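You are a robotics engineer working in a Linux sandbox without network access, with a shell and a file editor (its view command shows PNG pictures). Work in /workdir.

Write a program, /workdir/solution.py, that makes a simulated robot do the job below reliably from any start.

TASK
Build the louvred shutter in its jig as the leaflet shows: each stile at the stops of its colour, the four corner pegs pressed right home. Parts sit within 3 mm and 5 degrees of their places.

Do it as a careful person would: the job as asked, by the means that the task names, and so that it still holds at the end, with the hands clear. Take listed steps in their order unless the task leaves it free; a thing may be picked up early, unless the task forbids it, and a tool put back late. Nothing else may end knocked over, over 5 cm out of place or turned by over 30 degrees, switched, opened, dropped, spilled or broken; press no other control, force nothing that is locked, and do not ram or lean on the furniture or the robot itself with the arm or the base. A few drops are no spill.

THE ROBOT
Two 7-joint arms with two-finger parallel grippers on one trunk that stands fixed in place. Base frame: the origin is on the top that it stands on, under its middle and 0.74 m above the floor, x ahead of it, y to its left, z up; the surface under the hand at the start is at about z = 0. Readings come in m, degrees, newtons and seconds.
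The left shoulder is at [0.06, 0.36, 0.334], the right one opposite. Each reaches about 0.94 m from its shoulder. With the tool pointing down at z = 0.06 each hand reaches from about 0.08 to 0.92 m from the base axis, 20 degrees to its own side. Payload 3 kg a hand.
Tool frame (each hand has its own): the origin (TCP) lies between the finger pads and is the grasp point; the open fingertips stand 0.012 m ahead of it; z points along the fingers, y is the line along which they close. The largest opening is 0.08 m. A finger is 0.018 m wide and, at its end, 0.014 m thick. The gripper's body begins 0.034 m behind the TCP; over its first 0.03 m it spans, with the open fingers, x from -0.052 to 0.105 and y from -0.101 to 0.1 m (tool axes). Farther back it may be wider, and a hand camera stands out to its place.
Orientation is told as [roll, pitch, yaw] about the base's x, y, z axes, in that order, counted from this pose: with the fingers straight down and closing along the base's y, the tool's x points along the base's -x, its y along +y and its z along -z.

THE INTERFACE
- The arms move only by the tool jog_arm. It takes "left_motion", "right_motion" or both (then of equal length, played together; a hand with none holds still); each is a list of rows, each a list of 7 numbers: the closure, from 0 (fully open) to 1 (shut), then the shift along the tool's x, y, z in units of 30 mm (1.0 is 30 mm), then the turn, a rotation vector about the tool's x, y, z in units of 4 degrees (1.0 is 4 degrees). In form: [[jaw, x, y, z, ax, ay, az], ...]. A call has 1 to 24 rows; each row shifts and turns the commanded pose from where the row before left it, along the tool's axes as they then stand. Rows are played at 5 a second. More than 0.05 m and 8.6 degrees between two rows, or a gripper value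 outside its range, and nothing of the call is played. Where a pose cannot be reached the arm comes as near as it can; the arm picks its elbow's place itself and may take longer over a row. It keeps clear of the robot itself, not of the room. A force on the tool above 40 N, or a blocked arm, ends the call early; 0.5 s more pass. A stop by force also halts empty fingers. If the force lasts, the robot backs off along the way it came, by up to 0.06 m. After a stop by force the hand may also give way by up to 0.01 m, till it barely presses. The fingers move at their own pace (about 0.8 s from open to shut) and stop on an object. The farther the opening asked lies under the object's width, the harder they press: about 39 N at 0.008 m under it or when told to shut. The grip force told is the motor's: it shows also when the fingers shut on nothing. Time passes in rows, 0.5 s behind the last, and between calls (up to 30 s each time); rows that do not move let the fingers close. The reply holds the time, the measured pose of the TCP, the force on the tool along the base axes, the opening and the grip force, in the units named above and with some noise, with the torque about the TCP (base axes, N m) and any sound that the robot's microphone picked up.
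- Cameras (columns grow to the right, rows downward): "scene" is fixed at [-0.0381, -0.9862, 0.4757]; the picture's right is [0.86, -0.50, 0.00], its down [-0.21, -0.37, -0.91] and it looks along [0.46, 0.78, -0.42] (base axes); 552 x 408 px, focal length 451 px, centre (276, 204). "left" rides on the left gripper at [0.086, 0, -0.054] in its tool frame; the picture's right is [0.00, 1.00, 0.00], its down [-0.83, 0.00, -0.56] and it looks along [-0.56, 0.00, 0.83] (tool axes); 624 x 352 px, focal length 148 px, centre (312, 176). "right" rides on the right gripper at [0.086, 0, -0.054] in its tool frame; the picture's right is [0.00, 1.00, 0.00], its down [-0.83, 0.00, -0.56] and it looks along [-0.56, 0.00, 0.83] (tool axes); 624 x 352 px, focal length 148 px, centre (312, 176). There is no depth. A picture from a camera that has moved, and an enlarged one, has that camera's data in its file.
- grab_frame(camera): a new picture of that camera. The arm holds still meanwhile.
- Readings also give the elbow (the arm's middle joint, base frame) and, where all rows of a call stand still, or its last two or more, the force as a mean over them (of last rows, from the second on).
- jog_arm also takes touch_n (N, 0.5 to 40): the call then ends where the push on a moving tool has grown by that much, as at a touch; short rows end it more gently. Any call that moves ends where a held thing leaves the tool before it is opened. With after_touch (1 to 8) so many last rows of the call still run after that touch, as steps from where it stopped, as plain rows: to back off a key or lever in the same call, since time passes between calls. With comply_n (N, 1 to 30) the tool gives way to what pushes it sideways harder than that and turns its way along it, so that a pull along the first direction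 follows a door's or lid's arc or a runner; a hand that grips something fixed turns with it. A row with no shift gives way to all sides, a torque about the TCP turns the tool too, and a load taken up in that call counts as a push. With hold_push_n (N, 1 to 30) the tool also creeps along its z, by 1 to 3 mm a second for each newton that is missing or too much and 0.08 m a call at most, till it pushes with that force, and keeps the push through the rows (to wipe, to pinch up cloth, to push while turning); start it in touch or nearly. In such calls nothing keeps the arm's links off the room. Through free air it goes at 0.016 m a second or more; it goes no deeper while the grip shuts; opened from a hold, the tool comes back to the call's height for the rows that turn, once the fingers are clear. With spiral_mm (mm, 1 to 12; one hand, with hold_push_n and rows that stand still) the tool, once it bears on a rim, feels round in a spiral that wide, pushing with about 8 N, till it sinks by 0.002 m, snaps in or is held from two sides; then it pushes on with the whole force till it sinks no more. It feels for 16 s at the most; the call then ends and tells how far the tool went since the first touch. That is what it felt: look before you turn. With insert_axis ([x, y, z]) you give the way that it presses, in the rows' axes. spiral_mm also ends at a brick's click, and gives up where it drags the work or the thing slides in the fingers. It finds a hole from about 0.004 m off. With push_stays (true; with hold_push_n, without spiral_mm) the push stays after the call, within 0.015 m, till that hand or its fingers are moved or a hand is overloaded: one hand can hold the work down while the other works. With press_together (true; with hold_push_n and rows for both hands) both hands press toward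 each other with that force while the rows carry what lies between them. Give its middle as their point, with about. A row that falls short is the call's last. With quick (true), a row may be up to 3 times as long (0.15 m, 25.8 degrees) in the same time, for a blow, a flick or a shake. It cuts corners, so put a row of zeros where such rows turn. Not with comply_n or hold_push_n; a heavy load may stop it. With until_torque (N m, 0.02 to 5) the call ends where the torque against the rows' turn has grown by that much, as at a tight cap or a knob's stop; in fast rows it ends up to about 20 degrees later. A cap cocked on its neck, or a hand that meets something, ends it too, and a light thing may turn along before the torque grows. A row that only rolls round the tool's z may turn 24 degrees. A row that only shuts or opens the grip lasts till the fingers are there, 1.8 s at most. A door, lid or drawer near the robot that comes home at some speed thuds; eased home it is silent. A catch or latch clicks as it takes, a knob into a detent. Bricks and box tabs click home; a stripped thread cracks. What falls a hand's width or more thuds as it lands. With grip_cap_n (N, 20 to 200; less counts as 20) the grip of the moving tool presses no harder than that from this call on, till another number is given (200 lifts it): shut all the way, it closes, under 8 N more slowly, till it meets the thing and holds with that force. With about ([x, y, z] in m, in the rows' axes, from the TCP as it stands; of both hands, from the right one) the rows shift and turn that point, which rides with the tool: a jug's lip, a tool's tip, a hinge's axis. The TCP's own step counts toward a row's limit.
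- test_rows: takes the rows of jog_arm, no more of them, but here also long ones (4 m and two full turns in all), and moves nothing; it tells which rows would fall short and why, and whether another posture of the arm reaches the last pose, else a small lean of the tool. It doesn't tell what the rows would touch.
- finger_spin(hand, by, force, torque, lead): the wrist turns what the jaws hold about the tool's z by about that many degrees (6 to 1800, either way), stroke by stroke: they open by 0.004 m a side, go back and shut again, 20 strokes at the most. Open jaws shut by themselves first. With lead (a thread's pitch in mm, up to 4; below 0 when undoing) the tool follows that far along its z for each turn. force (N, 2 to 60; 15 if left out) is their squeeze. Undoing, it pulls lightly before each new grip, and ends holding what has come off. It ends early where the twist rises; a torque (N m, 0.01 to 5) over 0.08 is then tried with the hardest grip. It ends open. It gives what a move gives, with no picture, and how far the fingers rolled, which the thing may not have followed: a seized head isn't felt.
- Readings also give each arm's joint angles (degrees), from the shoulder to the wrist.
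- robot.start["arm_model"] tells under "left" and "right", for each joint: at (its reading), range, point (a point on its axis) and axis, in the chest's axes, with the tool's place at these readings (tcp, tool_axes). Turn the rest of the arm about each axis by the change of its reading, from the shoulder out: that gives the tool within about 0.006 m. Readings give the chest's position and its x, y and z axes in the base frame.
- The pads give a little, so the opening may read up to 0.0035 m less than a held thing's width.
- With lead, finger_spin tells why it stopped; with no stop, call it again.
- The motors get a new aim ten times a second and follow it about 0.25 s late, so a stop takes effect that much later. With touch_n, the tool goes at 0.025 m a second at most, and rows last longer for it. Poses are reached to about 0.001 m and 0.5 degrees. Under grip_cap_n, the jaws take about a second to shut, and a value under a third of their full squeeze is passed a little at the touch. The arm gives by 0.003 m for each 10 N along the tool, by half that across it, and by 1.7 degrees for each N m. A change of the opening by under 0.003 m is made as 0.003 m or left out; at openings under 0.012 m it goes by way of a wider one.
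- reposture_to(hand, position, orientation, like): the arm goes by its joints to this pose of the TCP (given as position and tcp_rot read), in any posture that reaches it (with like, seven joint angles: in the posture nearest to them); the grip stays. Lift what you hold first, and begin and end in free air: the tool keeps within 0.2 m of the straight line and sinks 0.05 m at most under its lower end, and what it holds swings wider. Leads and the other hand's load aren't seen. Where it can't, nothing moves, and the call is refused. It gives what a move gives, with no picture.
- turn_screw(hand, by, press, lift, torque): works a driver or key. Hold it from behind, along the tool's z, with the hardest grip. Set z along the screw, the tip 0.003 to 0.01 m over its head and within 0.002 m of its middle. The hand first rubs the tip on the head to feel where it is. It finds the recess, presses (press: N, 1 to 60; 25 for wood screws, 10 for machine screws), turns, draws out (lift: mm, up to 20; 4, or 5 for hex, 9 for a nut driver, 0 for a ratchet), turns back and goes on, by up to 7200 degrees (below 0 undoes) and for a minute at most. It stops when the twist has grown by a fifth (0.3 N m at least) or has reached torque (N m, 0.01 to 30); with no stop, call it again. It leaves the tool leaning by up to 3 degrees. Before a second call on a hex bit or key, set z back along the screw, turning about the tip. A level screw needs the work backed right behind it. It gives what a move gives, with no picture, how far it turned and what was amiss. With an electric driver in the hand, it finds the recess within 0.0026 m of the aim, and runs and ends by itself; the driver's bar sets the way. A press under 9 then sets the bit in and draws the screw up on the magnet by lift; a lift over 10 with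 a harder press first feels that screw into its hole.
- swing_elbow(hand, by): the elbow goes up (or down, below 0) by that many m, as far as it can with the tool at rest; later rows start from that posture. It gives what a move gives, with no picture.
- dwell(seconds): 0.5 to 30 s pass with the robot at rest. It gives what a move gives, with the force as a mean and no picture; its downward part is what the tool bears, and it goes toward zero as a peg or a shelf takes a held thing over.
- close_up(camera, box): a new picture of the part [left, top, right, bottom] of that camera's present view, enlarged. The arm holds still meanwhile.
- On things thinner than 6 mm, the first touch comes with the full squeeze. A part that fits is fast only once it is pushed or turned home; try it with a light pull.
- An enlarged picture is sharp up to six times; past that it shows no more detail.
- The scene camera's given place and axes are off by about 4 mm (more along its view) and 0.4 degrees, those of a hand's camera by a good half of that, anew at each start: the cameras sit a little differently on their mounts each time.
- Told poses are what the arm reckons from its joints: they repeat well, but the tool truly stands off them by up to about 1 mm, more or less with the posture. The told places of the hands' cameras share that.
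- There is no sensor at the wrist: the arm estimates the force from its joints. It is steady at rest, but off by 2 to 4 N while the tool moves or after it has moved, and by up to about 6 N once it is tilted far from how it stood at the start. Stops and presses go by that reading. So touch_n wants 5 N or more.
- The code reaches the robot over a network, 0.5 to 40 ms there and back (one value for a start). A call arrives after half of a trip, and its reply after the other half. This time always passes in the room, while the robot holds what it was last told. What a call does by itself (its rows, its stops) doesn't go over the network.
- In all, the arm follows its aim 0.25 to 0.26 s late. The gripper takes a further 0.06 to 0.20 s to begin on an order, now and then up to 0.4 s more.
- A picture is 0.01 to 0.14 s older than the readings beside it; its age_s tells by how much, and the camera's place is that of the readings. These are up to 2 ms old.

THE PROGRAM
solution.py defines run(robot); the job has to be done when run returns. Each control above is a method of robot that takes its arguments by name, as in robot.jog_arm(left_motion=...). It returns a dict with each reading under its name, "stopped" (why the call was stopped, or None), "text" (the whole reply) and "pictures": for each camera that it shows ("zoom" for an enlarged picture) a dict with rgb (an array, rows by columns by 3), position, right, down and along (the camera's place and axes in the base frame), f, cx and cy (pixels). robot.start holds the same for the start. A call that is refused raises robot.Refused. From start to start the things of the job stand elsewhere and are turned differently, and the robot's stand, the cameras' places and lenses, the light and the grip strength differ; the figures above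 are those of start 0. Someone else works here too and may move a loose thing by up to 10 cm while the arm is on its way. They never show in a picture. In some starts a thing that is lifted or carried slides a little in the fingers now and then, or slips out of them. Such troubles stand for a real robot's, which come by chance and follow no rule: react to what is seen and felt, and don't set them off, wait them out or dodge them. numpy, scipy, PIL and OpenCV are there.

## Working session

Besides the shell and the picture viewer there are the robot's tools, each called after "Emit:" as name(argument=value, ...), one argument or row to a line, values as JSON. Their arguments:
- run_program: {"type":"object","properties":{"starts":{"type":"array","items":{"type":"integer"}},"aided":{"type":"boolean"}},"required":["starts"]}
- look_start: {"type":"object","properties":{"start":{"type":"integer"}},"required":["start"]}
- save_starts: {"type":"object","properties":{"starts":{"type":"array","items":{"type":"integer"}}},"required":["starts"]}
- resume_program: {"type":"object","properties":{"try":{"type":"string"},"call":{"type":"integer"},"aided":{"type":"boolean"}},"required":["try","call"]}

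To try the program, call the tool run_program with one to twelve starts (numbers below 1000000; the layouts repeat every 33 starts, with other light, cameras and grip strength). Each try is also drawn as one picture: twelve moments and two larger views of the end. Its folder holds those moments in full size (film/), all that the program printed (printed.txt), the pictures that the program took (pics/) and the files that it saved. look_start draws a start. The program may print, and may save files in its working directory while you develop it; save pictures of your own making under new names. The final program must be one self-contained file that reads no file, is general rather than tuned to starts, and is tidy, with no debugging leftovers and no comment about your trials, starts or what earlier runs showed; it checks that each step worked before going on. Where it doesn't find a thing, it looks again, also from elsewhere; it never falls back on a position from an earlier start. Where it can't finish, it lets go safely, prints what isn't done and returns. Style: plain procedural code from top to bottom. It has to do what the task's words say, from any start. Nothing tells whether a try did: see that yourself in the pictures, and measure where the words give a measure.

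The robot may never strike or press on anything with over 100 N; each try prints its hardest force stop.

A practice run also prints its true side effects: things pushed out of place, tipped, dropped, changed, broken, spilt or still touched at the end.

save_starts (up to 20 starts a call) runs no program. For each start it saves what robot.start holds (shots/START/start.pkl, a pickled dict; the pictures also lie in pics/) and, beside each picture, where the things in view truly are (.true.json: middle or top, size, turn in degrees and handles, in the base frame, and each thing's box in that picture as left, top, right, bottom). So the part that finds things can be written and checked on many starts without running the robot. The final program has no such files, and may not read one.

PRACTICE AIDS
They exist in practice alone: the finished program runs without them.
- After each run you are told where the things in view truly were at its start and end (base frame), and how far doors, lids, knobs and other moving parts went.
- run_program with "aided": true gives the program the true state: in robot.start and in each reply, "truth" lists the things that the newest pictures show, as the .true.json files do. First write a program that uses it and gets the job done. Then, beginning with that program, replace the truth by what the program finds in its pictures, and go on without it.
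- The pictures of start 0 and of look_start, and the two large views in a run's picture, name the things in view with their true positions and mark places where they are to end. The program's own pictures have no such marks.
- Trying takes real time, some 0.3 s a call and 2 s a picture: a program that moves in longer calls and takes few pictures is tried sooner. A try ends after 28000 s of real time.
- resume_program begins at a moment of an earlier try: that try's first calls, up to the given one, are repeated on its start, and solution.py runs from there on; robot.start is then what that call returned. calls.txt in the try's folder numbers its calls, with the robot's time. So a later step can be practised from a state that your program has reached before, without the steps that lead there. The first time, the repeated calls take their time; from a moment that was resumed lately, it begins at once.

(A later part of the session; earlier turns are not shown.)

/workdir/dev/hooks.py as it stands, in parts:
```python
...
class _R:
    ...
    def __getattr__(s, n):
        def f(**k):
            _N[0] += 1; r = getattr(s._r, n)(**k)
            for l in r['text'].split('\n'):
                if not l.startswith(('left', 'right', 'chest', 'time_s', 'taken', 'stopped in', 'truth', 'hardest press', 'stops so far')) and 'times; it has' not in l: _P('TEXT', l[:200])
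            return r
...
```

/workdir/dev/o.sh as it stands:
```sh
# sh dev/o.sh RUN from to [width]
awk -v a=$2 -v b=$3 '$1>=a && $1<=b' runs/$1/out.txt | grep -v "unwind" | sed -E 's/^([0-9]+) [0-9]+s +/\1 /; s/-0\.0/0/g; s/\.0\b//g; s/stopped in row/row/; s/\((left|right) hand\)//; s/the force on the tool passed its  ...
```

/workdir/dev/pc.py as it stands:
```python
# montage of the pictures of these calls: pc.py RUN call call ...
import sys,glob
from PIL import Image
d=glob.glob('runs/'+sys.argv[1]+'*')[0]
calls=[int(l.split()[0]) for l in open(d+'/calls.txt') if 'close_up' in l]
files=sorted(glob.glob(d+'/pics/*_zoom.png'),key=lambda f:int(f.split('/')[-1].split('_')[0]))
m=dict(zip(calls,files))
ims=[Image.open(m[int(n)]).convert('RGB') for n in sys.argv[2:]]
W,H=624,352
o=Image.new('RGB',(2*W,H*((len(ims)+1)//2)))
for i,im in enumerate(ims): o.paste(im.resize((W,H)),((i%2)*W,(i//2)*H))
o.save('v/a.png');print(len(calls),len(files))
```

```bash
cd /workdir && python3 dev/sum2.py 047 | grep -v "^  \[[0-9]*\]@[0-9]* p \(c@[0-9]* \|40N@[0-9]* \)*OK" | cut -c1-900; grep -c snap runs/047_*/out.txt | tr '\n' ' ' | sed 's/runs.047_start//g; s/.out.txt//g'; python3 dev/sum2.py 047 | grep -A30 start151 | cut -c1-200
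```

```text
== runs/047_start115
== runs/047_start116
  [11]@444 40N@453 pickX@453 p OK
== runs/047_start117
== runs/047_start119
  [0]@101 @102head pan, tilt: [6.9, 62.8] @103head pan, tilt: [6.9, 62.8] @106head pan, tilt: [6.9, 62.8] @107head pan, tilt: [6.9, 62.8] @108head pan, tilt: [6.9, 62.8] @109head pan, tilt: [6.9, 62.8] @110head pan, tilt: [6.9, 62.8] @111head pan, tilt: [6.9, 62.8] @112head pan, tilt: [6.9, 62.8] p @113head pan, tilt: [6.9, 62.8] @114head pan, tilt: [6.9, 62.8] @117head pan, tilt: [6.9, 62.8] @118head pan, tilt: [6.9, 62.8] @119head pan, tilt: [6.9, 62.8] @120head pan, tilt: [6.9, 62.8] @121head pan, tilt: [6.9, 62.8] @122head pan, tilt: [6.9, 62.8] @123head pan, tilt: [6.9, 62.8] @124head pan,  OK
  [1]@136 @137head pan, tilt: [6.9, 62.8] @140head pan, tilt: [6.9, 62.8] @141head pan, tilt: [6.9, 62.8] @142head pan, tilt: [6.9, 62.8] @143head pan, tilt: [6.9, 62.8] @144head pan, tilt: [6.9, 62.8] @145head pan, tilt: [6.9, 62.8] @146head pan, tilt: [6.9, 62.8] p @147head pan, tilt: [6.9, 62.8] @148head pan, tilt: [6.9, 62.8] @151head pan, tilt: [6.9, 62.8] @152head pan, tilt: [6.9, 62.8] @153head pan, tilt: [6.9, 62.8] @154head pan, tilt: [6.9, 62.8] @155head pan, tilt: [6.9, 62.8] @156head pan, tilt: [6.9, 62.8] @157head pan, tilt: [6.9, 62.8] @158head pan, tilt: [6.9, 62.8] @159head pan,  OK
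  [2]@170 @171head pan, tilt: [6.9, 62.8] @172head pan, tilt: [6.9, 62.8] @175head pan, tilt: [6.9, 62.8] @176head pan, tilt: [6.9, 62.8] @177head pan, tilt: [6.9, 62.8] @178head pan, tilt: [6.9, 62.8] @179head pan, tilt: [6.9, 62.8] @180head pan, tilt: [6.9, 62.8] @181head pan, tilt: [6.9, 62.8] p @182head pan, tilt: [6.9, 62.8] @183head pan, tilt: [6.9, 62.8] @186head pan, tilt: [6.9, 62.8] @187head pan, tilt: [6.9, 62.8] @188head pan, tilt: [6.9, 62.8] @189head pan, tilt: [6.9, 62.8] @190head pan, tilt: [6.9, 62.8] @191head pan, tilt: [6.9, 62.8] @192head pan, tilt: [6.9, 62.8] @193head pan,  OK
  [3]@205 @206head pan, tilt: [6.9, 62.8] @207head pan, tilt: [6.9, 62.8] @210head pan, tilt: [6.9, 62.8] @211head pan, tilt: [6.9, 62.8] @212head pan, tilt: [6.9, 62.8] @213head pan, tilt: [6.9, 62.8] @214head pan, tilt: [6.9, 62.8] @215head pan, tilt: [6.9, 62.8] @216head pan, tilt: [6.9, 62.8] p @217head pan, tilt: [6.9, 62.8] @220head pan, tilt: [6.9, 62.8] @221head pan, tilt: [6.9, 62.8] @222head pan, tilt: [6.9, 62.8] @223head pan, tilt: [6.9, 62.8] @224head pan, tilt: [6.9, 62.8] @225head pan, tilt: [6.9, 62.8] @226head pan, tilt: [6.9, 62.8] @227head pan, tilt: [6.9, 62.8] @228head pan,  OK
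  [4]@236 @237head pan, tilt: [6.9, 62.8] @238head pan, tilt: [6.9, 62.8] @239head pan, tilt: [6.9, 62.8] @242head pan, tilt: [6.9, 62.8] @243head pan, tilt: [6.9, 62.8] @244head pan, tilt: [6.9, 62.8] @245head pan, tilt: [6.9, 62.8] @246head pan, tilt: [6.9, 62.8] @247head pan, tilt: [6.9, 62.8] p @248head pan, tilt: [6.9, 62.8] @249head pan, tilt: [6.9, 62.8] @250head pan, tilt: [6.9, 62.8] @254head pan, tilt: [6.9, 62.8] @255head pan, tilt: [6.9, 62.8] @256head pan, tilt: [6.9, 62.8] @257head pan, tilt: [6.9, 62.8] @258head pan, tilt: [6.9, 62.8] @259head pan, tilt: [6.9, 62.8] @260head pan,  OK
  [5]@268 @269head pan, tilt: [6.9, 62.8] @272head pan, tilt: [6.9, 62.8] @273head pan, tilt: [6.9, 62.8] @274head pan, tilt: [6.9, 62.8] @275head pan, tilt: [6.9, 62.8] @276head pan, tilt: [6.9, 62.8] @277head pan, tilt: [6.9, 62.8] p @278head pan, tilt: [6.9, 62.8] @279head pan, tilt: [6.9, 62.8] @283head pan, tilt: [6.9, 62.8] @284head pan, tilt: [6.9, 62.8] @285head pan, tilt: [6.9, 62.8] @286head pan, tilt: [6.9, 62.8] @287head pan, tilt: [6.9, 62.8] @288head pan, tilt: [6.9, 62.8] @289head pan, tilt: [6.9, 62.8] OK
  [6]@291 @292head pan, tilt: [6.9, 62.8] @295head pan, tilt: [6.9, 62.8] @296head pan, tilt: [6.9, 62.8] @297head pan, tilt: [6.9, 62.8] @298head pan, tilt: [6.9, 62.8] @299head pan, tilt: [6.9, 62.8] @300head pan, tilt: [6.9, 62.8] @301head pan, tilt: [6.9, 62.8] p @302head pan, tilt: [6.9, 62.8] @303head pan, tilt: [6.9, 62.8] @307head pan, tilt: [6.9, 62.8] @308head pan, tilt: [6.9, 62.8] @309head pan, tilt: [6.9, 62.8] @310head pan, tilt: [6.9, 62.8] @311head pan, tilt: [6.9, 62.8] @312head pan, tilt: [6.9, 62.8] OK
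  [7]@314 @315head pan, tilt: [6.9, 62.8] @318head pan, tilt: [6.9, 62.8] @319head pan, tilt: [6.9, 62.8] @320head pan, tilt: [6.9, 62.8] @321head pan, tilt: [6.9, 62.8] @322head pan, tilt: [6.9, 62.8] @323head pan, tilt: [6.9, 62.8] @324head pan, tilt: [6.9, 62.8] p @325head pan, tilt: [6.9, 62.8] @326head pan, tilt: [6.9, 62.8] @330head pan, tilt: [6.9, 62.8] @331head pan, tilt: [6.9, 62.8] @332head pan, tilt: [6.9, 62.8] @333head pan, tilt: [6.9, 62.8] @334head pan, tilt: [6.9, 62.8] @335head pan, tilt: [6.9, 62.8] @336head pan, tilt: [6.9, 62.8] @337head pan, tilt: [6.9, 62.8] @338head pan,  OK
  [8]@341 @342head pan, tilt: [6.9, 62.8] @345head pan, tilt: [6.9, 62.8] @346head pan, tilt: [6.9, 62.8] @347head pan, tilt: [6.9, 62.8] @348head pan, tilt: [6.9, 62.8] @349head pan, tilt: [6.9, 62.8] @350head pan, tilt: [6.9, 62.8] @351head pan, tilt: [6.9, 62.8] p @352head pan, tilt: [6.9, 62.8] @353head pan, tilt: [6.9, 62.8] @357head pan, tilt: [6.9, 62.8] @358head pan, tilt: [6.9, 62.8] @359head pan, tilt: [6.9, 62.8] @360head pan, tilt: [6.9, 62.8] @361head pan, tilt: [6.9, 62.8] @362head pan, tilt: [6.9, 62.8] @363head pan, tilt: [6.9, 62.8] OK
  [9]@365 @366head pan, tilt: [6.9, 62.8] @369head pan, tilt: [6.9, 62.8] @370head pan, tilt: [6.9, 62.8] @371head pan, tilt: [6.9, 62.8] @372head pan, tilt: [6.9, 62.8] @373head pan, tilt: [6.9, 62.8] @374head pan, tilt: [6.9, 62.8] p @375head pan, tilt: [6.9, 62.8] @376head pan, tilt: [6.9, 62.8] @380head pan, tilt: [6.9, 62.8] @381head pan, tilt: [6.9, 62.8] @382head pan, tilt: [6.9, 62.8] @383head pan, tilt: [6.9, 62.8] @384head pan, tilt: [6.9, 62.8] @385head pan, tilt: [6.9, 62.8] @386head pan, tilt: [6.9, 62.8] @387head pan, tilt: [6.9, 62.8] @388head pan, tilt: [6.9, 62.8] OK
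  [10]@390 @391head pan, tilt: [6.9, 62.8] @394head pan, tilt: [6.9, 62.8] @395head pan, tilt: [6.9, 62.8] @396head pan, tilt: [6.9, 62.8] @397head pan, tilt: [6.9, 62.8] @398head pan, tilt: [6.9, 62.8] @399head pan, tilt: [6.9, 62.8] @400head pan, tilt: [6.9, 62.8] DROP@400 pickX@400 @401head pan, tilt: [6.9, 62.8] @402head pan, tilt: [6.9, 62.8] @403head pan, tilt: [6.9, 62.8] @404head pan, tilt: [6.9, 62.8] @405head pan, tilt: [6.9, 62.8] @407head pan, tilt: [6.9, 62.8] @409head pan, tilt: [6.9, 62.8] f91(289 -421 25 86 1 180|0.71) @411head pan, tilt: [6.9, 62.8] @413head pan, tilt: [6.9, 62. OK
  [11]@463 @464head pan, tilt: [6.9, 62.8] @467head pan, tilt: [6.9, 62.8] @468head pan, tilt: [6.9, 62.8] @469head pan, tilt: [6.9, 62.8] @470head pan, tilt: [6.9, 62.8] @471head pan, tilt: [6.9, 62.8] @472head pan, tilt: [6.9, 62.8] @473head pan, tilt: [6.9, 62.8] p @474head pan, tilt: [6.9, 62.8] @475head pan, tilt: [6.9, 62.8] @478head pan, tilt: [6.9, 62.8] @479head pan, tilt: [6.9, 62.8] @480head pan, tilt: [6.9, 62.8] @481head pan, tilt: [6.9, 62.8] @482head pan, tilt: [6.9, 62.8] @483head pan, tilt: [6.9, 62.8] OK
  [12]@485 @486head pan, tilt: [6.9, 62.8] @489head pan, tilt: [6.9, 62.8] @490head pan, tilt: [6.9, 62.8] @491head pan, tilt: [6.9, 62.8] @492head pan, tilt: [6.9, 62.8] @493head pan, tilt: [6.9, 62.8] @494head pan, tilt: [6.9, 62.8] @495head pan, tilt: [6.9, 62.8] DROP@495 pickX@495 @496head pan, tilt: [6.9, 62.8] @497head pan, tilt: [6.9, 62.8] @498head pan, tilt: [6.9, 62.8] @500head pan, tilt: [6.9, 62.8] @502head pan, tilt: [6.9, 62.8] f113(318 473 0 -0 -0 8|0.79) @504head pan, tilt: [6.9, 62.8] @505head pan, tilt: [6.9, 62.8] @507head pan, tilt: [6.9, 62.8] @509head pan, tilt: [6.9, 62.8] OK
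  [13]@535 @536head pan, tilt: [6.9, 62.8] @537head pan, tilt: [6.9, 62.8] @539head pan, tilt: [6.9, 62.8] @540head pan, tilt: [6.9, 62.8] @541head pan, tilt: [6.9, 62.8] @542head pan, tilt: [6.9, 62.8] @543head pan, tilt: [6.9, 62.8] @544head pan, tilt: [6.9, 62.8] @545head pan, tilt: [6.9, 62.8] p @546head pan, tilt: [6.9, 62.8] @547head pan, tilt: [6.9, 62.8] @549head pan, tilt: [6.9, 62.8] @550head pan, tilt: [6.9, 62.8] @551head pan, tilt: [6.9, 62.8] @552head pan, tilt: [6.9, 62.8] @553head pan, tilt: [6.9, 62.8] @554head pan, tilt: [6.9, 62.8] @555head pan, tilt: [6.9, 62.8] @556head pan, OK
  [14]@568 @569head pan, tilt: [6.9, 62.8] @570head pan, tilt: [6.9, 62.8] @572head pan, tilt: [6.9, 62.8] @573head pan, tilt: [6.9, 62.8] @574head pan, tilt: [6.9, 62.8] @575head pan, tilt: [6.9, 62.8] @576head pan, tilt: [6.9, 62.8] @577head pan, tilt: [6.9, 62.8] @578head pan, tilt: [6.9, 62.8] p @579head pan, tilt: [6.9, 62.8] @580head pan, tilt: [6.9, 62.8] @582head pan, tilt: [6.9, 62.8] @583head pan, tilt: [6.9, 62.8] @584head pan, tilt: [6.9, 62.8] @585head pan, tilt: [6.9, 62.8] @586head pan, tilt: [6.9, 62.8] @587head pan, tilt: [6.9, 62.8] @588head pan, tilt: [6.9, 62.8] @589head pan, OK
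  [15]@598 @599head pan, tilt: [6.9, 62.8] @600head pan, tilt: [6.9, 62.8] @602head pan, tilt: [6.9, 62.8] @603head pan, tilt: [6.9, 62.8] @604head pan, tilt: [6.9, 62.8] @605head pan, tilt: [6.9, 62.8] @606head pan, tilt: [6.9, 62.8] p @607head pan, tilt: [6.9, 62.8] @609head pan, tilt: [6.9, 62.8] @610head pan, tilt: [6.9, 62.8] @611head pan, tilt: [6.9, 62.8] @612head pan, tilt: [6.9, 62.8] @613head pan, tilt: [6.9, 62.8] @614head pan, tilt: [6.9, 62.8] @615head pan, tilt: [6.9, 62.8] @616head pan, tilt: [6.9, 62.8] @617head pan, tilt: [6.9, 62.8] @618head pan, tilt: [6.9, 62.8] @619head pan, OK
  [16]@626 @627head pan, tilt: [6.9, 62.8] @629head pan, tilt: [6.9, 62.8] @630head pan, tilt: [6.9, 62.8] @631head pan, tilt: [6.9, 62.8] @632head pan, tilt: [6.9, 62.8] @633head pan, tilt: [6.9, 62.8] @634head pan, tilt: [6.9, 62.8] @635head pan, tilt: [6.9, 62.8] p @636head pan, tilt: [6.9, 62.8] @638head pan, tilt: [6.9, 62.8] @639head pan, tilt: [6.9, 62.8] @640head pan, tilt: [6.9, 62.8] @641head pan, tilt: [6.9, 62.8] @642head pan, tilt: [6.9, 62.8] @643head pan, tilt: [6.9, 62.8] @644head pan, tilt: [6.9, 62.8] @645head pan, tilt: [6.9, 62.8] @646head pan, tilt: [6.9, 62.8] @647head pan, OK
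== runs/047_start120
  [10]@395 DROP@405 pickX@405 f83(290 -416 10 0 0 0|0.91) f84(290 -416 9 0 0 0|0.76) p OK
  [11]@444 pickX@453 p OK
  [12]@483 p DROP@494 placeX@494 f99(431 364 1 -1 -0 145|0.80) f100(431 364 0 -0 -0 145|0.90) p OK
  [15]@598 p DROP@609 placeX@609 f111(458 -314 5 180 -89 80|1.00) f112(458 -314 4 -89 -89 -11|0.94) p p OK
== runs/047_start121
  [0]@98 pickX@102 p OK
== runs/047_start122
== runs/047_start123
  [2]@163 DROP@174 pickX@174 f35(606 -340 20 90 -0 -105|0.94) f36(562 -329 20 90 0 75|0.92) p p c@236 OK
== runs/047_start124
  [3]@187 pickX@190 p c@224 OK
  [6]@284 p DROP@295 placeX@295 f123(339 -194 5 86 0 -178|0.97) f124(339 -194 5 90 0 -178|0.89) choose_gripX@310 p OK
  [7]@338 choose_gripX@338 p OK
  [8]@366 choose_gripX@366 p OK
  [9]@394 choose_gripX@394 p OK
  [10]@424 choose_gripX@424 f153(431 -191 5 88 -0 -179|0.98) f154(431 -191 5 90 0 -179|0.56) p p c@483 sitsX@509 f176(339 -80 38 90 11 167|0.99) f177(340 -81 39 90 11 166|0.44) f190(|0.00) f190(|0.00) f190(340 -81 38 89 11 167|0.84) f191(340 -81 38 90 11 166|0.46) choose_gripX@631 f192(339 -80 38 89 11 167|0.99) f193(340 -81 38 90 11 166|0.58) choose_gripX@658 f194(340 -81 38 88 11 167|0.99) f195(340 -81 39 90 11 166|0.57) choose_gripX@687 40N@695 f196(346 -82 39 89 11 167|0.91) f197(347 -82 39 90 12 167|0.70) choose_gripX@715 f198(346 -82 39 90 11 167|0.96) f199(347 -82 39 90 12 167|0.68) choos OK
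== runs/047_start125
== runs/047_start126
== runs/047_start151
  [3]@205 pickX@209 p OK
  [4]@249 p c@268 c@274 c@281 c@287 c@294 c@300 c@307 c@313 c@320 c@326 placeX@327 c@335 f75(478 -420 0 1 -0 -180|0.91) f76(478 -420 -0 -0 0 -180|0.68) p c@372 c@378 c@389 c@395 c@411 c@417 placeX@427 c@437 f90(580 -419 0 0 0 -180|0.95) f91(580 -420 0 -0 0 -180|0.84) p c@471 c@477 c@484 c@490 c@497 c@503 c@510 c@516 OK
  [8]@691 p c@711 c@717 c@725 c@731 placeX@736 c@743 f157(290 -280 10 1 0 -0|0.87) f158(290 -280 9 0 0 -0|0.83) p OK
  [11]@854 p DROP@867 placeX@867 f184(382 378 -0 1 -0 29|0.96) f185(382 378 -0 0 -0 29|0.92) p c@902 c@908 c@914 c@920 c@926 c@932 c@938 c@944 c@950 c@956 c@962 c@968 c@974 c@980 c@986 c@995 c@1001 c@1007 c@1013 placeX@1014 f192(479 419 -0 3 -0 -0|0.79) f193(478 419 -0 0 -0 -0|0.84) p c@1057 c@1076 c@1097 c@1118 c@1137 placeX@1150 f200(481 420 0 0 -0 -0|0.80) f201(481 420 -0 0 -0 -0|0.84) p c@1193 c@1214 c@1235 OK
115:4 116:4 117:4 119:4 120:4 121:4 122:4 123:4 124:4 125:4 126:4 151:4 == runs/047_start151
  [3]@205 pickX@209 p OK
  [4]@249 p c@268 c@274 c@281 c@287 c@294 c@300 c@307 c@313 c@320 c@326 placeX@327 c@335 f75(478 -420 0 1 -0 -180|0.91) f76(478 -420 -0 -0 0 -180|0.68) p c@372 c@378 c@389 c@395 c@411 c@417 placeX@427
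  [5]@533 p c@552 c@558 c@568 c@574 OK
  [6]@591 p c@610 c@616 c@623 c@629 OK
  [7]@646 p c@666 c@672 c@679 OK
  [8]@691 p c@711 c@717 c@725 c@731 placeX@736 c@743 f157(290 -280 10 1 0 -0|0.87) f158(290 -280 9 0 0 -0|0.83) p OK
  [9]@784 p c@804 c@810 OK
  [11]@854 p DROP@867 placeX@867 f184(382 378 -0 1 -0 29|0.96) f185(382 378 -0 0 -0 29|0.92) p c@902 c@908 c@914 c@920 c@926 c@932 c@938 c@944 c@950 c@956 c@962 c@968 c@974 c@980 c@986 c@995 c@1001 c@
  [12]@1270 p c@1289 OK
  [16]@1395 p c@1412 OK
```

```bash
cd /workdir && sed -i "s/'hardest press', 'stops so far')/'hardest press', 'stops so far', 'head pan')/" dev/hooks.py; grep -n ">install  [01]$" runs/047_start151/out.txt; sh dev/o.sh 047_start151 112 142 150 | grep -v "^[0-9]* [<>]\(unwind\|choose\)" | cut -c1-140 | tail -34; grep "blue stile\|red stile" runs/047_start151/out.txt | grep fit# | awk 'NR%14==0' | cut -c1-110
```

```text
87:103 120s  >install  0
133:138 177s  >install  1
114 >place  left blue stile[281.9 249.8 50.1 0 0.1 -2.1] [97 0 12 0 0 -90] [0 -0.1 1.9 6 0 0]
116 play l 25 [419.7 30.1 131.5 6.3 22 -88] err (0.2 0.2 -0.2 0 0 -0.1) F [-1.8, -1, -3.3] o 36   q[ 26  17  22 129 -32  53 -18]
118 fit#35 blue stile [117, 118] [423.6 30.2 98.4 6 -0.6 -90.2] d (0.4 0 -0.9 -0.6 0.1 0) sup 0.93
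118 >dip_in  left blue stile[423.6 30.2 98.4 6 -0.6 -90.2] [432.4 30 14 6.1 0 -90.1] [ 1. -0.  0.]
119 play l 7 [425.2 30.5 106.7 6.5 25.6 -87.5] err (0.2 0 -0.1 -0.2 0.1 -0.2) F [-1.6, -1, -2.2] o 36   
120 settled (-0.2 0.2 0.2 0.1 0.2 0.1)
121 play l 11 [425.2 30.5 87.4 6.5 25.6 -87.5] err (-0.6 0.1 0 0.1 0.2 0.1) F [-1.2, 0, -2.5] o 36 {'touch_n': 8}  
121 >touch_off  left [425.2 30.5 87.4 6.5 25.6 -87.5] [-0. -1. -0.]
122 play l 3 [425.2 26.8 87.4 6.5 25.6 -87.5] err (-0.5 1.2 -0.6 0.1 0.2 0) F [-1.8, 3.1, -2.3] o 36   
123 play l 3 [425.2 26.1 87.4 6.5 25.6 -87.5] err (-0.4 1.8 -0.4 0.2 0.2 0) F [-1.9, 5, -2.2] o 36   
123 <touch_off 0.0026
124 play l 9 [426.1 29.4 78.6 6.3 22.7 -87.9] err (-0.7 -0.2 -0.4 0.1 0 0.2) F [-1, -0.4, -1.3] o 36 {'touch_n': 8}  
126 settled (0.3 0.1 -0.2 0.1 0 0.1)
127 play l 12 [426.1 30.1 55.9 6.3 22.7 -87.9] err (0.2 0.2 0.5 -0.3 0 0.1) F [-0.1, -0.9, -2.4] o 36 {'touch_n': 8}  
127 >touch_off  left [426.1 30.1 55.9 6.3 22.7 -87.9] [ 1. -0.  0.]
128 play l 3 [429.8 30.1 55.9 6.3 22.7 -87.9] err (-0.6 0 -0.2 -0.3 0 0.1) F [-0.7, 0.3, -2] o 36   
129 play l 3 [430.5 30.1 55.9 6.3 22.7 -87.9] err (-1 -0.1 0 -0.3 0.2 0.1) F [-3.4, 0.1, -2.3] o 36   
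130 play l 3 [431.2 30.1 55.9 6.3 22.7 -87.9] err (-1.6 -0.1 0.1 -0.3 0.4 0.2) F [-6.4, 0.6, -1.7] o 36   
130 <touch_off 0.0035
131 <dip_in [433.8 30.4 14 6.1 0 -89.9]
132 play l 8 [430.1 30.1 45.9 6.3 22.7 -87.7] err (-0.7 -0.4 0.4 -0.4 -0.1 0) F [-2, -0.3, 0.7] o 36 {'touch_n': 8}  
134 play l 4 [430.7 30.1 45.9 6.3 22.7 -87.7] err (-0.2 -0.4 0.1 -0.4 0 0) F [-1.9, -0.3, 0.6] o 42.8   
135 play l 9 [426.9 14.6 82.6 6.3 22.7 -87.7] err (0.1 -0.3 -0.3 -0.4 0.1 0) F [-2.4, -1.3, -0.5] o 42.8   
135 <place True
135 >sits  left blue stile[432.2 30 12.1 0.1 0 -90.1] [97 0 12 0 0 -90]
136 play l 16 [436.3 30.1 144.1 0 16 0] err (0 -0.7 -0.6 0.2 0.2 -0.1) F [-0.6, 0, -2.5] o 79.9   q[ 21  16  18 128   7  50  34]
138 fit#36 blue stile [137, 138] [432.2 30.1 11.8 0 0 -90.1] d (-0.3 0.2 -0.2 0 0.1 -0.1) sup 0.94
138 <sits True
138 <install True
138 >install  1
138 >pick  left red stile[378.5 339.8 0 0 0 1.4] [0 0 31 0 0 0]
139 play l 14 [378.5 339.8 70 0 0 1.4] err (-0.8 -0.5 -0.6 -0.3 0.2 0.2) F [-0.6, -0.8, -0.7] o 47.9   
141 fit#37 red stile [140, 141] [378.3 339.6 -0.2 0 -0.1 1.3] d (-0.1 -0.2 -0.1 0 -0.1 -0.1) sup 0.92
142 play l 8 [378.3 339.6 51.8 0 0 1.3] err (-0.8 -0.5 -0.5 -0.3 0.2 0.3) F [-1.5, -0.3, -0.8] o 47.9 {'touch_n': 12}  
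292 428s    fit#68 red stile [291, 292] [238.2 30.5 11.7 0.0 -0.0 -90.1] d (0.2 0.4 -0.2 -0.0 -0.0 -0.1) sup 0
482 759s    fit#98 red stile [481, 482] [238.1 30.3 11.9 0.0 -0.0 -90.0] d (0.0 0.2 -0.1 -0.0 0.0 0.0) sup 1.0
579 893s    fit#120 red stile [578, 579] [237.9 30.1 11.7 0.0 -0.0 -90.0] d (-0.2 -0.0 -0.2 -0.0 -0.0 0.1) sup
677 1042s    fit#143 red stile [676, 677] [238.4 29.8 11.8 0.0 -0.0 -90.0] d (0.4 -0.3 -0.1 -0.0 -0.0 0.0) sup
798 1252s    fit#169 red stile [797, 798] [237.7 30.2 11.8 0.0 0.0 -90.0] d (-0.4 0.1 -0.1 0.0 -0.0 0.1) sup 0
```

```bash
cd /workdir && sh dev/o.sh 047_start151 1228 1270 140 | tail -32
```

```text
1229 fit#205 cover strip [1228, 1229] [432.1 29.8 97.7 0.1 -1 -90.1] d (-0.1 0 0.3 -0.8 0 0.1) sup 0.96
1230 play l 8 [432.2 29.7 77.1 0.4 1.8 -90.1] err (-0.5 -0.2 -0.6 -0.4 0.1 -0.1) F [-1.3, 0.1, -0.3] o 35.4   
1234 settled (-0.5 0.4 0.5 0.1 -0.4 0)
1235 play l 10 [432.2 29.7 60.1 0.4 1.8 -90.1] err (0.2 -1 3.2 -0.3 -0.5 0) F [-0.8, -0.7, -0.8] o 35.4 {'touch_n': 8} row 9 : TOUCH 
1236 play l 6 [432.2 27.7 61.8 0.4 1.8 -90.1] err (0.4 1 1.5 -0.3 -0.1 0) F [-1.7, 2.3, 3.1] o 35.4   
1238 play l 6 [434.2 29.1 61.8 0.4 1.8 -90.1] err (-1.8 0.4 1.1 -0.2 0.1 0) F [-6.5, 0.7, 4.2] o 35.4   
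1242 play l 6 [431.9 27.1 61.6 0.4 1.8 -90.1] err (0.5 1.7 1.5 -0.2 0 0) F [-1.6, 3.2, 3.3] o 35.4   
1244 play l 6 [433.9 29.2 61.6 0.4 1.8 -90.1] err (-1.5 0.3 1.5 -0.2 0.1 0) F [-7.2, 1, 3.6] o 35.4   
1248 play l 18 [432.1 29.6 112.1 0.4 1.8 -90.1] err (-0.7 -0.5 -0.6 0.2 -0.1 0) F [-2.5, -0.6, -2.1] o 35.4   q[ 23  15  18 137 -13  30 -38]
1250 fit#206 cover strip [1249, 1250] [431.6 29.4 97.4 0.2 -0.5 -90.1] d (-0.1 0 -0.1 -0.7 0 0) sup 0.97
1251 play l 8 [432.2 29.5 77.2 0.4 2.5 -90.1] err (-0.2 -0.5 -0.6 0.1 0 0) F [-0.6, 0.1, -1.2] o 35.4   
1255 settled (0.5 -0.1 0.4 0.1 0 0)
1256 play l 10 [432.3 29.5 60.2 0.4 2.5 -90.1] err (0 -0.5 2.5 -0.4 -0.1 0) F [-2.7, -1, 3.1] o 35.4 {'touch_n': 8}  
1257 play l 4 [432.3 29.5 60.2 0.4 2.5 -90.1] err (0 -0.3 2.5 -0.4 -0.1 0) F [-1.1, 0.1, -0.6] o 42.5   
1258 play l 10 [432 27.8 100.2 0.4 2.5 -90.1] err (0.7 0 0.4 0.1 -0.1 0) F [-0.9, 0, -2.5] o 42.5   
1258 <place True
1258 >sits  left cover strip[432.2 30 47.1 0.1 0 -90.1] [97 0 47 0 0 -90]
1259 play l 17 [448.2 30.1 165.6 0 22 0] err (0.6 -0.2 0.4 0.2 0.1 0.1) F [0.3, 0.4, -2] o 79.9   q[ 26  17  10 121  12  61  30]
1261 fit#207 cover strip [1260, 1261] [432.5 30.3 49.1 6.8 0.1 -90] d (0.1 0.3 2 0 -6.8 0.1) sup 0.96
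1262 play l 11 [442.6 17.8 165.6 0 22 -50] err (0.4 0 0.4 0.1 0 0.1) F [-0.7, 1.3, -1] o 79.9   
1264 fit#208 cover strip [1263, 1264] [431.7 30 50 1.2 -0.2 -90] d (-0.8 0.1 2.9 -0.3 -1.2 0) sup 0.73
1265 play l 15 [445.9 38.1 165.6 0 22 30] err (0.9 0 0.6 0 0 -0.2) F [0, 1.4, -0.8] o 79.9   q[ 25  12   9 129  23  51  48]
1267 fit#209 cover strip [1266, 1267] [432.3 30.2 49.1 5 -0.1 -90] d (-0.2 0.2 2 -0.1 -4.9 0) sup 0.79
1268 play l 20 [432.3 -9.3 159.8 0 34 -90] err (0.7 0.1 0.1 0.1 0.2 0) F [-2.2, -1.4, -0.8] o 79.9   q[ 34  26  19 110 -28  77 -22]
1270 fit#210 cover strip [1269, 1270] [431.8 30.6 47.8 0.4 0.2 -90] d (-0.7 0.6 0.7 0.2 -0.3 0) sup 0.68
1270 <sits True
1270 <install True
1270 >install  12
1270 >choose_grip cover strip[441.7 543.3 0 0 0 22.2] [-97 0 47 0 0 -90]
1270 <choose_grip <left,[0 0 14 0 0 0],[0 0 0 0 0 0]>
1270 >pick  left cover strip[441.7 543.3 0 0 0 22.2] [0 0 14 0 0 0]
```

```bash
cd /workdir && python3 dev/pc.py 047_start151 1260 1261 1269 1270 853 854; sh dev/o.sh 047_start151 262 276 140 | tail -14; grep "blue stile" runs/047_start151/out.txt | grep fit# | awk 'NR%5==3' | cut -c1-80; tail -3 runs/047_start151/out.txt
```

```text
318 318
262 play r 22 [335 103.9 97.8 21.5 16.6 6.5] err (-0.2 0 0.2 -0.2 -0.4 0.1) F [-0.5, -1.9, 7] o 5.1   q[ 30  23  26 131  37  27  17]
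263 play l 17 [334.9 276 294.5 0 -12 -90] err (1.1 0.2 0.8 0.1 -0.1 0) F [-0.3, 0.4, -0.5] o 79.9   q[ 30 -52 -20 168  -5  60 -71]
264 SIDE v264 [0 0 0 0 0 0]
266 fit#60 slat [265, 266] [336 115.8 66.9 20.8 -0.5 0.3] d (0.8 0.2 0.1 0 -0.1 0.2) sup 0.99
266 fit#61 blue stile [265, 266] [432.1 30 12 0 0 -90] d (0 0 0 0 0 0) sup 0.00
266 fit#62 red stile [265, 266] [237.7 30.4 11.7 0 0 -90.1] d (-0.3 0.3 -0.2 0 0 0) sup 0.85
267 play r 6 [334 109 83.7 21.6 16.6 6.3] err (-0.4 -0.9 4.2 -0.2 -0.3 -0.1) F [-3.4, -8.3, 16.4] o 5.1   
267 settled (-0.4 -0.9 4.2 -0.2 -0.3 -0.1)
268 play r 9 [334 114 70.7 21.6 16.6 6.3] err (-0.5 -4.8 15.6 -0.2 -0.4 0.1) F [-1.2, -2.4, 5] o 5.4 {'touch_n': 8} row 4 : TOUCH 
269 play r 6 [336 108.7 84.5 21.6 16.6 6.3] err (-0.1 -0.8 0.2 0.1 0.1 -0.3) F [-2.1, -2.9, 6] o 5.4   
271 play r 6 [334.9 110.6 85.2 21.6 16.6 6.3] err (0.8 -2 0 -0.1 0 -0.4) F [-1.1, -5.9, 6.1] o 5.4   
274 play r 9 [335 113.6 70.5 21.6 16.6 6.3] err (1.1 -6.1 14.1 0 0 -0.4) F [-1.5, -3.2, 5.9] o 5.4 {'touch_n': 8} row 3 : TOUCH 
275 play r 8 [334 103.7 97.7 21.6 16.6 6.3] err (-0.9 -0.5 -0.1 0.3 0.1 0.2) F [1.5, -2.1, 4.2] o 5.4   
118 146s    fit#35 blue stile [117, 118] [423.6 30.2 98.4 6.0 -0.6 -90.2] d (0.4
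305 443s    fit#70 blue stile [304, 305] [432.1 29.9 12.0 0.0 -0.0 -90.0] d (0.0
469 742s    fit#94 blue stile [468, 469] [432.3 30.0 12.1 0.0 -0.0 -90.0] d (0.2
533 829s    fit#108 blue stile [532, 533] [432.4 30.2 11.6 0.0 -0.0 -90.1] d (0.
604 937s    fit#126 blue stile [603, 604] [432.1 29.6 11.9 0.0 -0.0 -90.1] d (-0
677 1042s    fit#142 blue stile [676, 677] [432.2 29.7 11.9 0.0 -0.0 -90.1] d (0
772 1206s    fit#161 blue stile [771, 772] [432.4 29.8 11.9 0.0 -0.0 -90.1] d (0
842 1321s    fit#178 blue stile [841, 842] [432.3 30.0 12.1 0.0 -0.0 -90.1] d (0
1425 2312s  JIG left [335.2 30.1 -0.0 0.0 -0.1 -0.1] [1.4 -1.2 -1.5 -0.1 0.0 -0.1]
1425 2312s  JIG right [335.1 30.0 -0.1 -0.0 -0.0 -0.0] [0.0 0.6 -0.9 -0.0 -0.1 -0.1]
1425 2312s  END cpu 175
```

View /workdir/v/a.png

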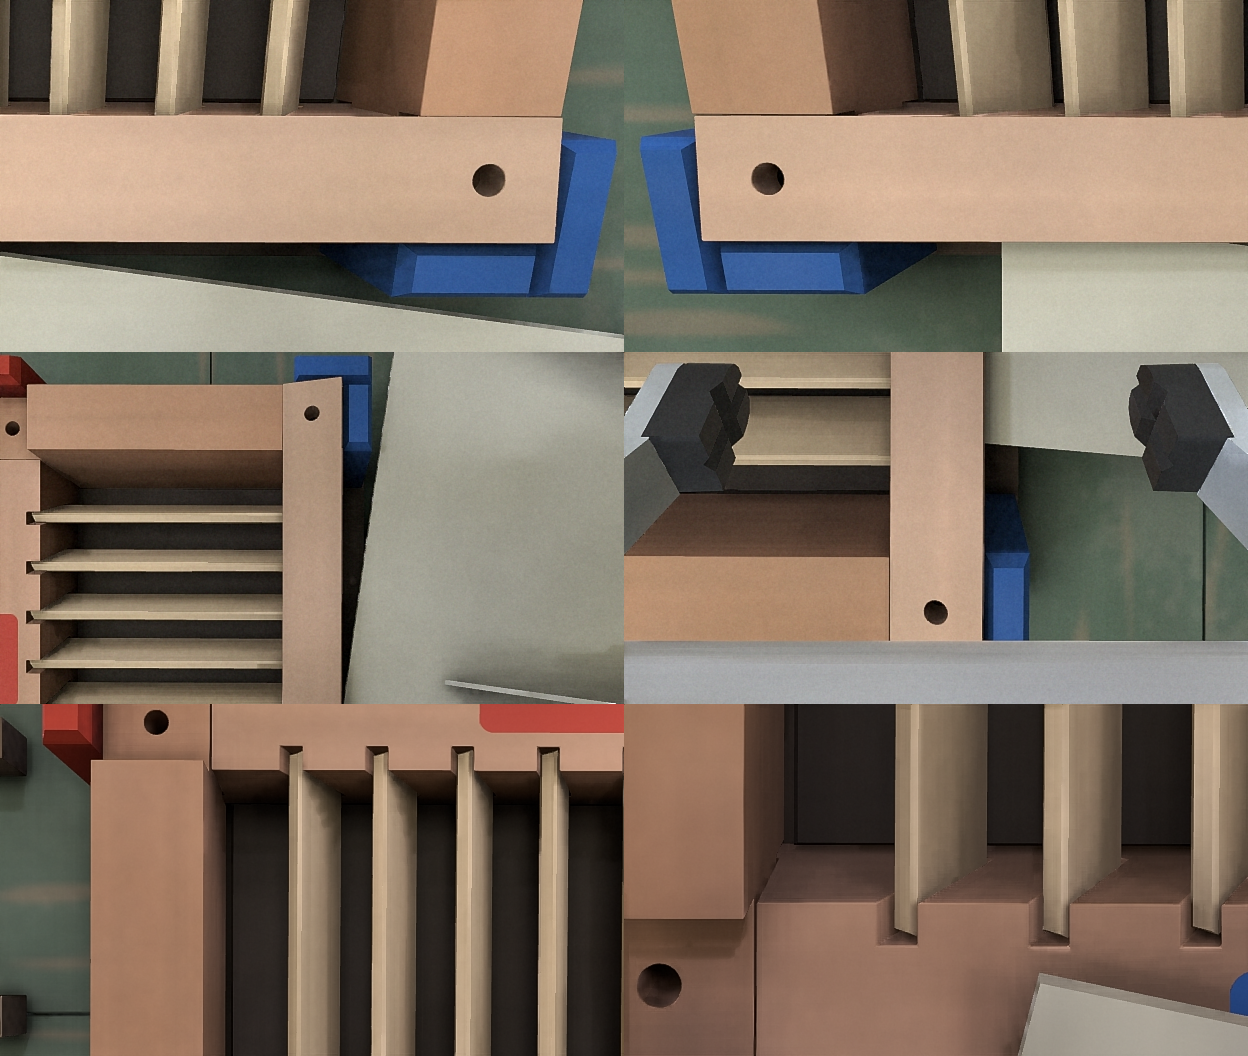

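View /workdir/runs/047_start151/film.png

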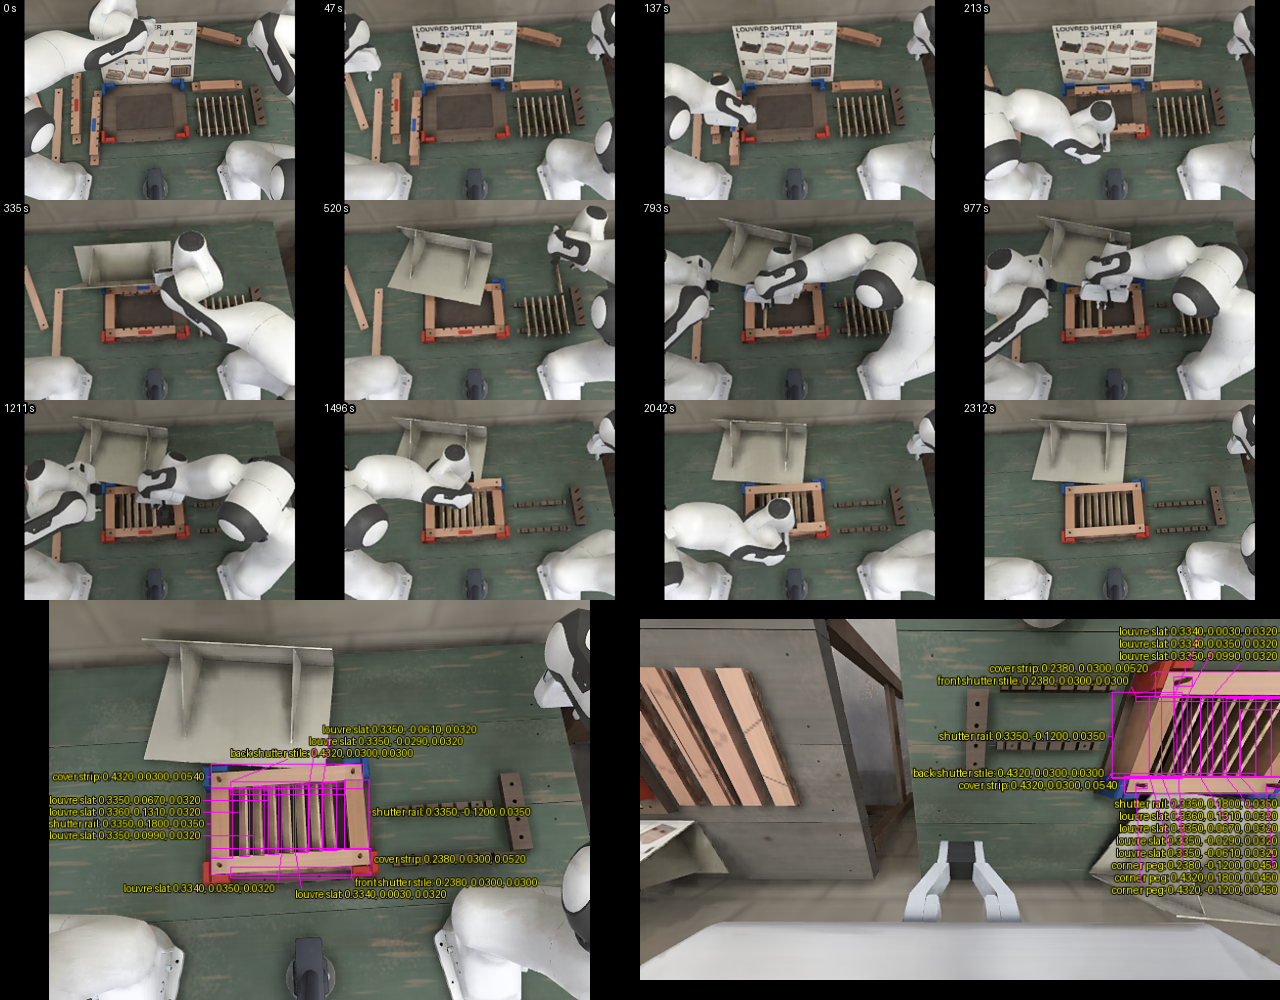

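```bash
cd /workdir && for r in 047_start151 044_start118 044_start85 043_start85; do grep -h "leaflet" runs/$r/out.txt | cut -c1-130; done
```

```text
7 7s  >find_leaflet  [336.7 28.7 -0.1 -0.1 0.0 -0.1]
9 10s   fit#1 leaflet [9] [474.8 7.7 0.5 -0.0 -0.0 -2.1] d (-3.5 2.7 0.5 -0.0 -0.0 -0.1) sup 0.95
11 12s   fit#2 leaflet [9, 11] [475.9 5.7 1.8 -0.0 -0.0 -1.6] d (-2.4 0.7 1.8 -0.0 -0.0 0.4) sup 1.00
11 12s  <find_leaflet [475.9 5.7 1.8 -0.0 -0.0 -1.6]
7 7s  >find_leaflet  [334.5 31.5 -1.8 -0.1 0.1 0.0]
9 10s   fit#1 leaflet [9] [475.3 7.7 0.9 -0.0 -0.0 -1.0] d (-2.2 -6.9 0.9 -0.0 -0.0 3.0) sup 1.00
11 12s   fit#2 leaflet [9, 11] [475.4 8.0 1.3 -0.0 -0.0 -1.1] d (-3.1 -0.0 1.3 -0.0 -0.0 0.9) sup 1.00
11 12s  <find_leaflet [475.4 8.0 1.3 -0.0 -0.0 -1.1]
7 7s  >find_leaflet  [337.7 30.3 4.3 -0.1 0.0 -0.0]
9 10s   fit#1 leaflet [9] [469.7 6.8 0.0 -0.0 0.0 -1.1] d (-5.7 -1.4 0.0 -0.0 0.0 0.9) sup 0.96
11 13s   fit#2 leaflet [9, 11] [470.0 7.0 0.0 0.0 0.0 -1.1] d (-8.3 2.0 0.0 0.0 0.0 0.9) sup 0.98
11 13s  <find_leaflet [470.0 7.0 0.0 0.0 0.0 -1.1]
7 7s  >find_leaflet  [337.4 30.7 4.1 -0.0 0.0 -0.0]
9 10s   fit#1 leaflet [9] [470.1 7.2 0.0 -0.0 0.0 -1.2] d (-8.2 2.2 0.0 -0.0 0.0 0.8) sup 0.95
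11 12s   fit#2 leaflet [9, 11] [470.0 7.1 -0.1 0.0 0.0 -1.1] d (-8.3 2.1 -0.1 0.0 0.0 0.9) sup 0.93
11 12s  <find_leaflet [470.0 7.1 -0.1 0.0 0.0 -1.1]
```

```bash
cd /workdir && sh dev/o.sh 047_start151 205 236 170 | grep -v "unwind\|settled" | tail -32
```

```text
209 fit#54 rail [208, 209] [701.6 -374.1 -0.3 -0.1 0 68.2] d (15.5 -6.2 0 0 0 -1.6) sup 0.00
209 <pick False
210 play r 10 [667.9 -417.1 113.3 0 22 -110.2] err (-0.5 0.4 -0.1 0.3 0 0.2) F [1.4, -1.9, 0.3] o 52   
210 >search  rail[693.9 -346.7 -0.3 -0.1 0 69.8]
210 >survey  <<right,0.6939,-0.3467>,<right,0.7739,-0.2467>,<left,0.3200,0.4000>,<left,0.4600,0.4200>,<right,0.3000,-0.3800>,<right,0.5500,-0.3800>>
211 play r 19 [614 -346.8 284.7 0 4 0] err (-0.5 -0.1 0 0.1 -0.1 -0.1) F [-0.1, -0.4, -0.5] o 79.9   q[ 36   7 -36 118   5  61  -2]
213 fit#55 rail [213] [611 -309.1 -0.5 0 0 67.2] d (2.6 1.2 -0.5 0 0 -0.3) sup 0.98
213 <survey None
213 <search None
213 >choose_grip rail[611 -309.1 -0.5 0 0 67.2] [0 -150 12 0 0 0]
213 <choose_grip <right,[0 0 40 0 0 0],[0 0 0 0 0 0]>
213 >pick  right rail[611 -309.1 -0.5 0 0 67.2] [0 0 40 0 0 0]
214 play r 10 [400 -360 200 0 15 0] err (-0.2 0.1 -0.2 0.1 -0.2 -0.2) F [0.6, 0.8, -0.7] o 79.9   
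216 play r 14 [611 -309.1 74.5 0 0 67.2] err (-0.9 1.1 -0.7 -0.4 0.4 0.2) F [-1.4, -1.3, 1] o 52   
218 fit#56 rail [217, 218] [610.9 -309.5 -0.2 0 -0.1 67.2] d (-0.1 -0.4 0.2 0.1 0 0) sup 0.82
219 play r 7 [610.9 -309.5 60.8 0 0 67.2] err (-1.3 0.7 -0.8 -0.4 0.4 0.2) F [-0.9, 0.1, 2.1] o 52 {'touch_n': 12}  
222 play r 9 [610.9 -309.5 39.8 0 0 67.2] err (-0.2 -0.3 -0.2 0.1 -0.1 0.2) F [-0.2, -1.7, 1.9] o 52 {'touch_n': 12}  
223 play r 4 [610.9 -309.5 39.8 0 0 67.2] err (-0.3 -0.3 0 0.1 -0.1 -0.2) F [-1.9, -0.5, 4.1] o 39.8   
224 play r 11 [610.9 -309.5 90 0 0 67.2] err (-0.2 -0.7 -0.1 0.1 -0.1 -0.2) F [0.8, 0.3, -3.5] o 39.8   
224 <pick True
224 >place  right rail[610.9 -309.9 49.9 0 0 67.2] [0 -150 12 0 0 0] [0 0 0 0 0 0]
226 play r 35 [334.6 -119.9 128 -0.1 -0.1 -0.2] err (-0.2 -0.2 -0.3 -0.1 0 0) F [0.3, -1.3, 0.3] o 39.8   q[  4  -7  40 162  11  23  34]
228 fit#57 rail [227, 228] [335 -119.8 87.3 -0.1 -0.8 -0.5] d (0.2 0.4 -0.4 0 -0.8 -0.4) sup 0.93
228 >dip_in  right rail[335 -119.8 87.3 -0.1 -0.8 -0.5] [334.9 -120.3 12 0 0 0] [-0. -1.  0.]
229 play r 7 [333.9 -118.1 99.4 -0.1 3.7 0.2] err (0.2 0.1 0.1 0.3 -0.3 0) F [0.3, 0.3, 0.1] o 39.8   
231 play r 9 [333.9 -118.1 85.9 -0.1 3.7 0.2] err (-0.3 -0.2 -0.6 -0.2 0.2 0) F [0.1, -1.3, -1.1] o 39.8 {'touch_n': 8}  
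231 >touch_off  right [333.9 -118.1 85.9 -0.1 3.7 0.2] [ 1. -0.  0.]
232 play r 3 [337.6 -118.1 85.9 -0.1 3.7 0.2] err (-0.5 -0.8 -1.1 -0.2 0.2 0) F [-0.7, -1.3, -0.7] o 39.8   
233 play r 3 [338.3 -118.1 85.9 -0.1 3.7 0.2] err (-1.1 -0.9 -0.8 -0.2 0.3 0) F [-3.3, -1.1, -0.6] o 39.8   
234 play r 3 [339 -118.1 85.9 -0.1 3.7 0.2] err (-1.8 -0.9 -0.8 -0.2 0.3 0) F [-3.3, -1.1, -0.6] o 39.8   
234 <touch_off 0.0033
235 play r 8 [335.9 -118.1 79.9 -0.1 0.7 0.2] err (-0.2 -0.1 -0.4 0 0.4 0.1) F [-0.9, 0, -0.7] o 39.8 {'touch_n': 8}  
```

```bash
cd /workdir && grep -E "^(20[3-9]|21[0-9]|22[4-8]) " runs/047_start151/calls.txt | tr '\n' ';'; sh dev/o.sh 047_start151 203 208 170 | grep "play"; python3 dev/pc.py 047_start151 204 208 212 217 218 227; python3 - <<'E'
import cv2
im=cv2.imread('/workdir/v/a.png');cv2.imwrite('/workdir/v/a.png',cv2.resize(im,None,fx=0.7,fy=0.7,interpolation=cv2.INTER_AREA))
E
```

```text
203 292.2 s jog_arm;204 292.2 s close_up;205 292.3 s close_up;206 299.2 s jog_arm;207 301.3 s jog_arm;208 301.4 s close_up;209 301.4 s close_up;210 304.5 s jog_arm;211 308.9 s jog_arm;212 309.0 s close_up;213 309.2 s close_up;214 311.9 s jog_arm;215 313.7 s reposture_to;216 317.0 s jog_arm;217 317.0 s close_up;218 317.1 s close_up;219 319.0 s jog_arm;224 328.1 s jog_arm;225 334.9 s jog_arm;226 337.7 s jog_arm;227 337.7 s close_up;228 337.7 s close_up;203 play r 29 [374.4 180.3 140.9 0 34 0] err (-0.6 0.3 0.5 0 -0.1 0) F [-2.2, -2.1, 0] o 79.9   q[ 60  39 -10  90  33  77  36]
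207 play r 32 [673.1 -403.1 76.2 0 22 -110.2] err (-0.9 -0.2 -0.5 0.3 0 0.1) F [0.6, -1.8, 2.9] o 52   q[ 23  39 -33 111  62  48  58]
318 318
```

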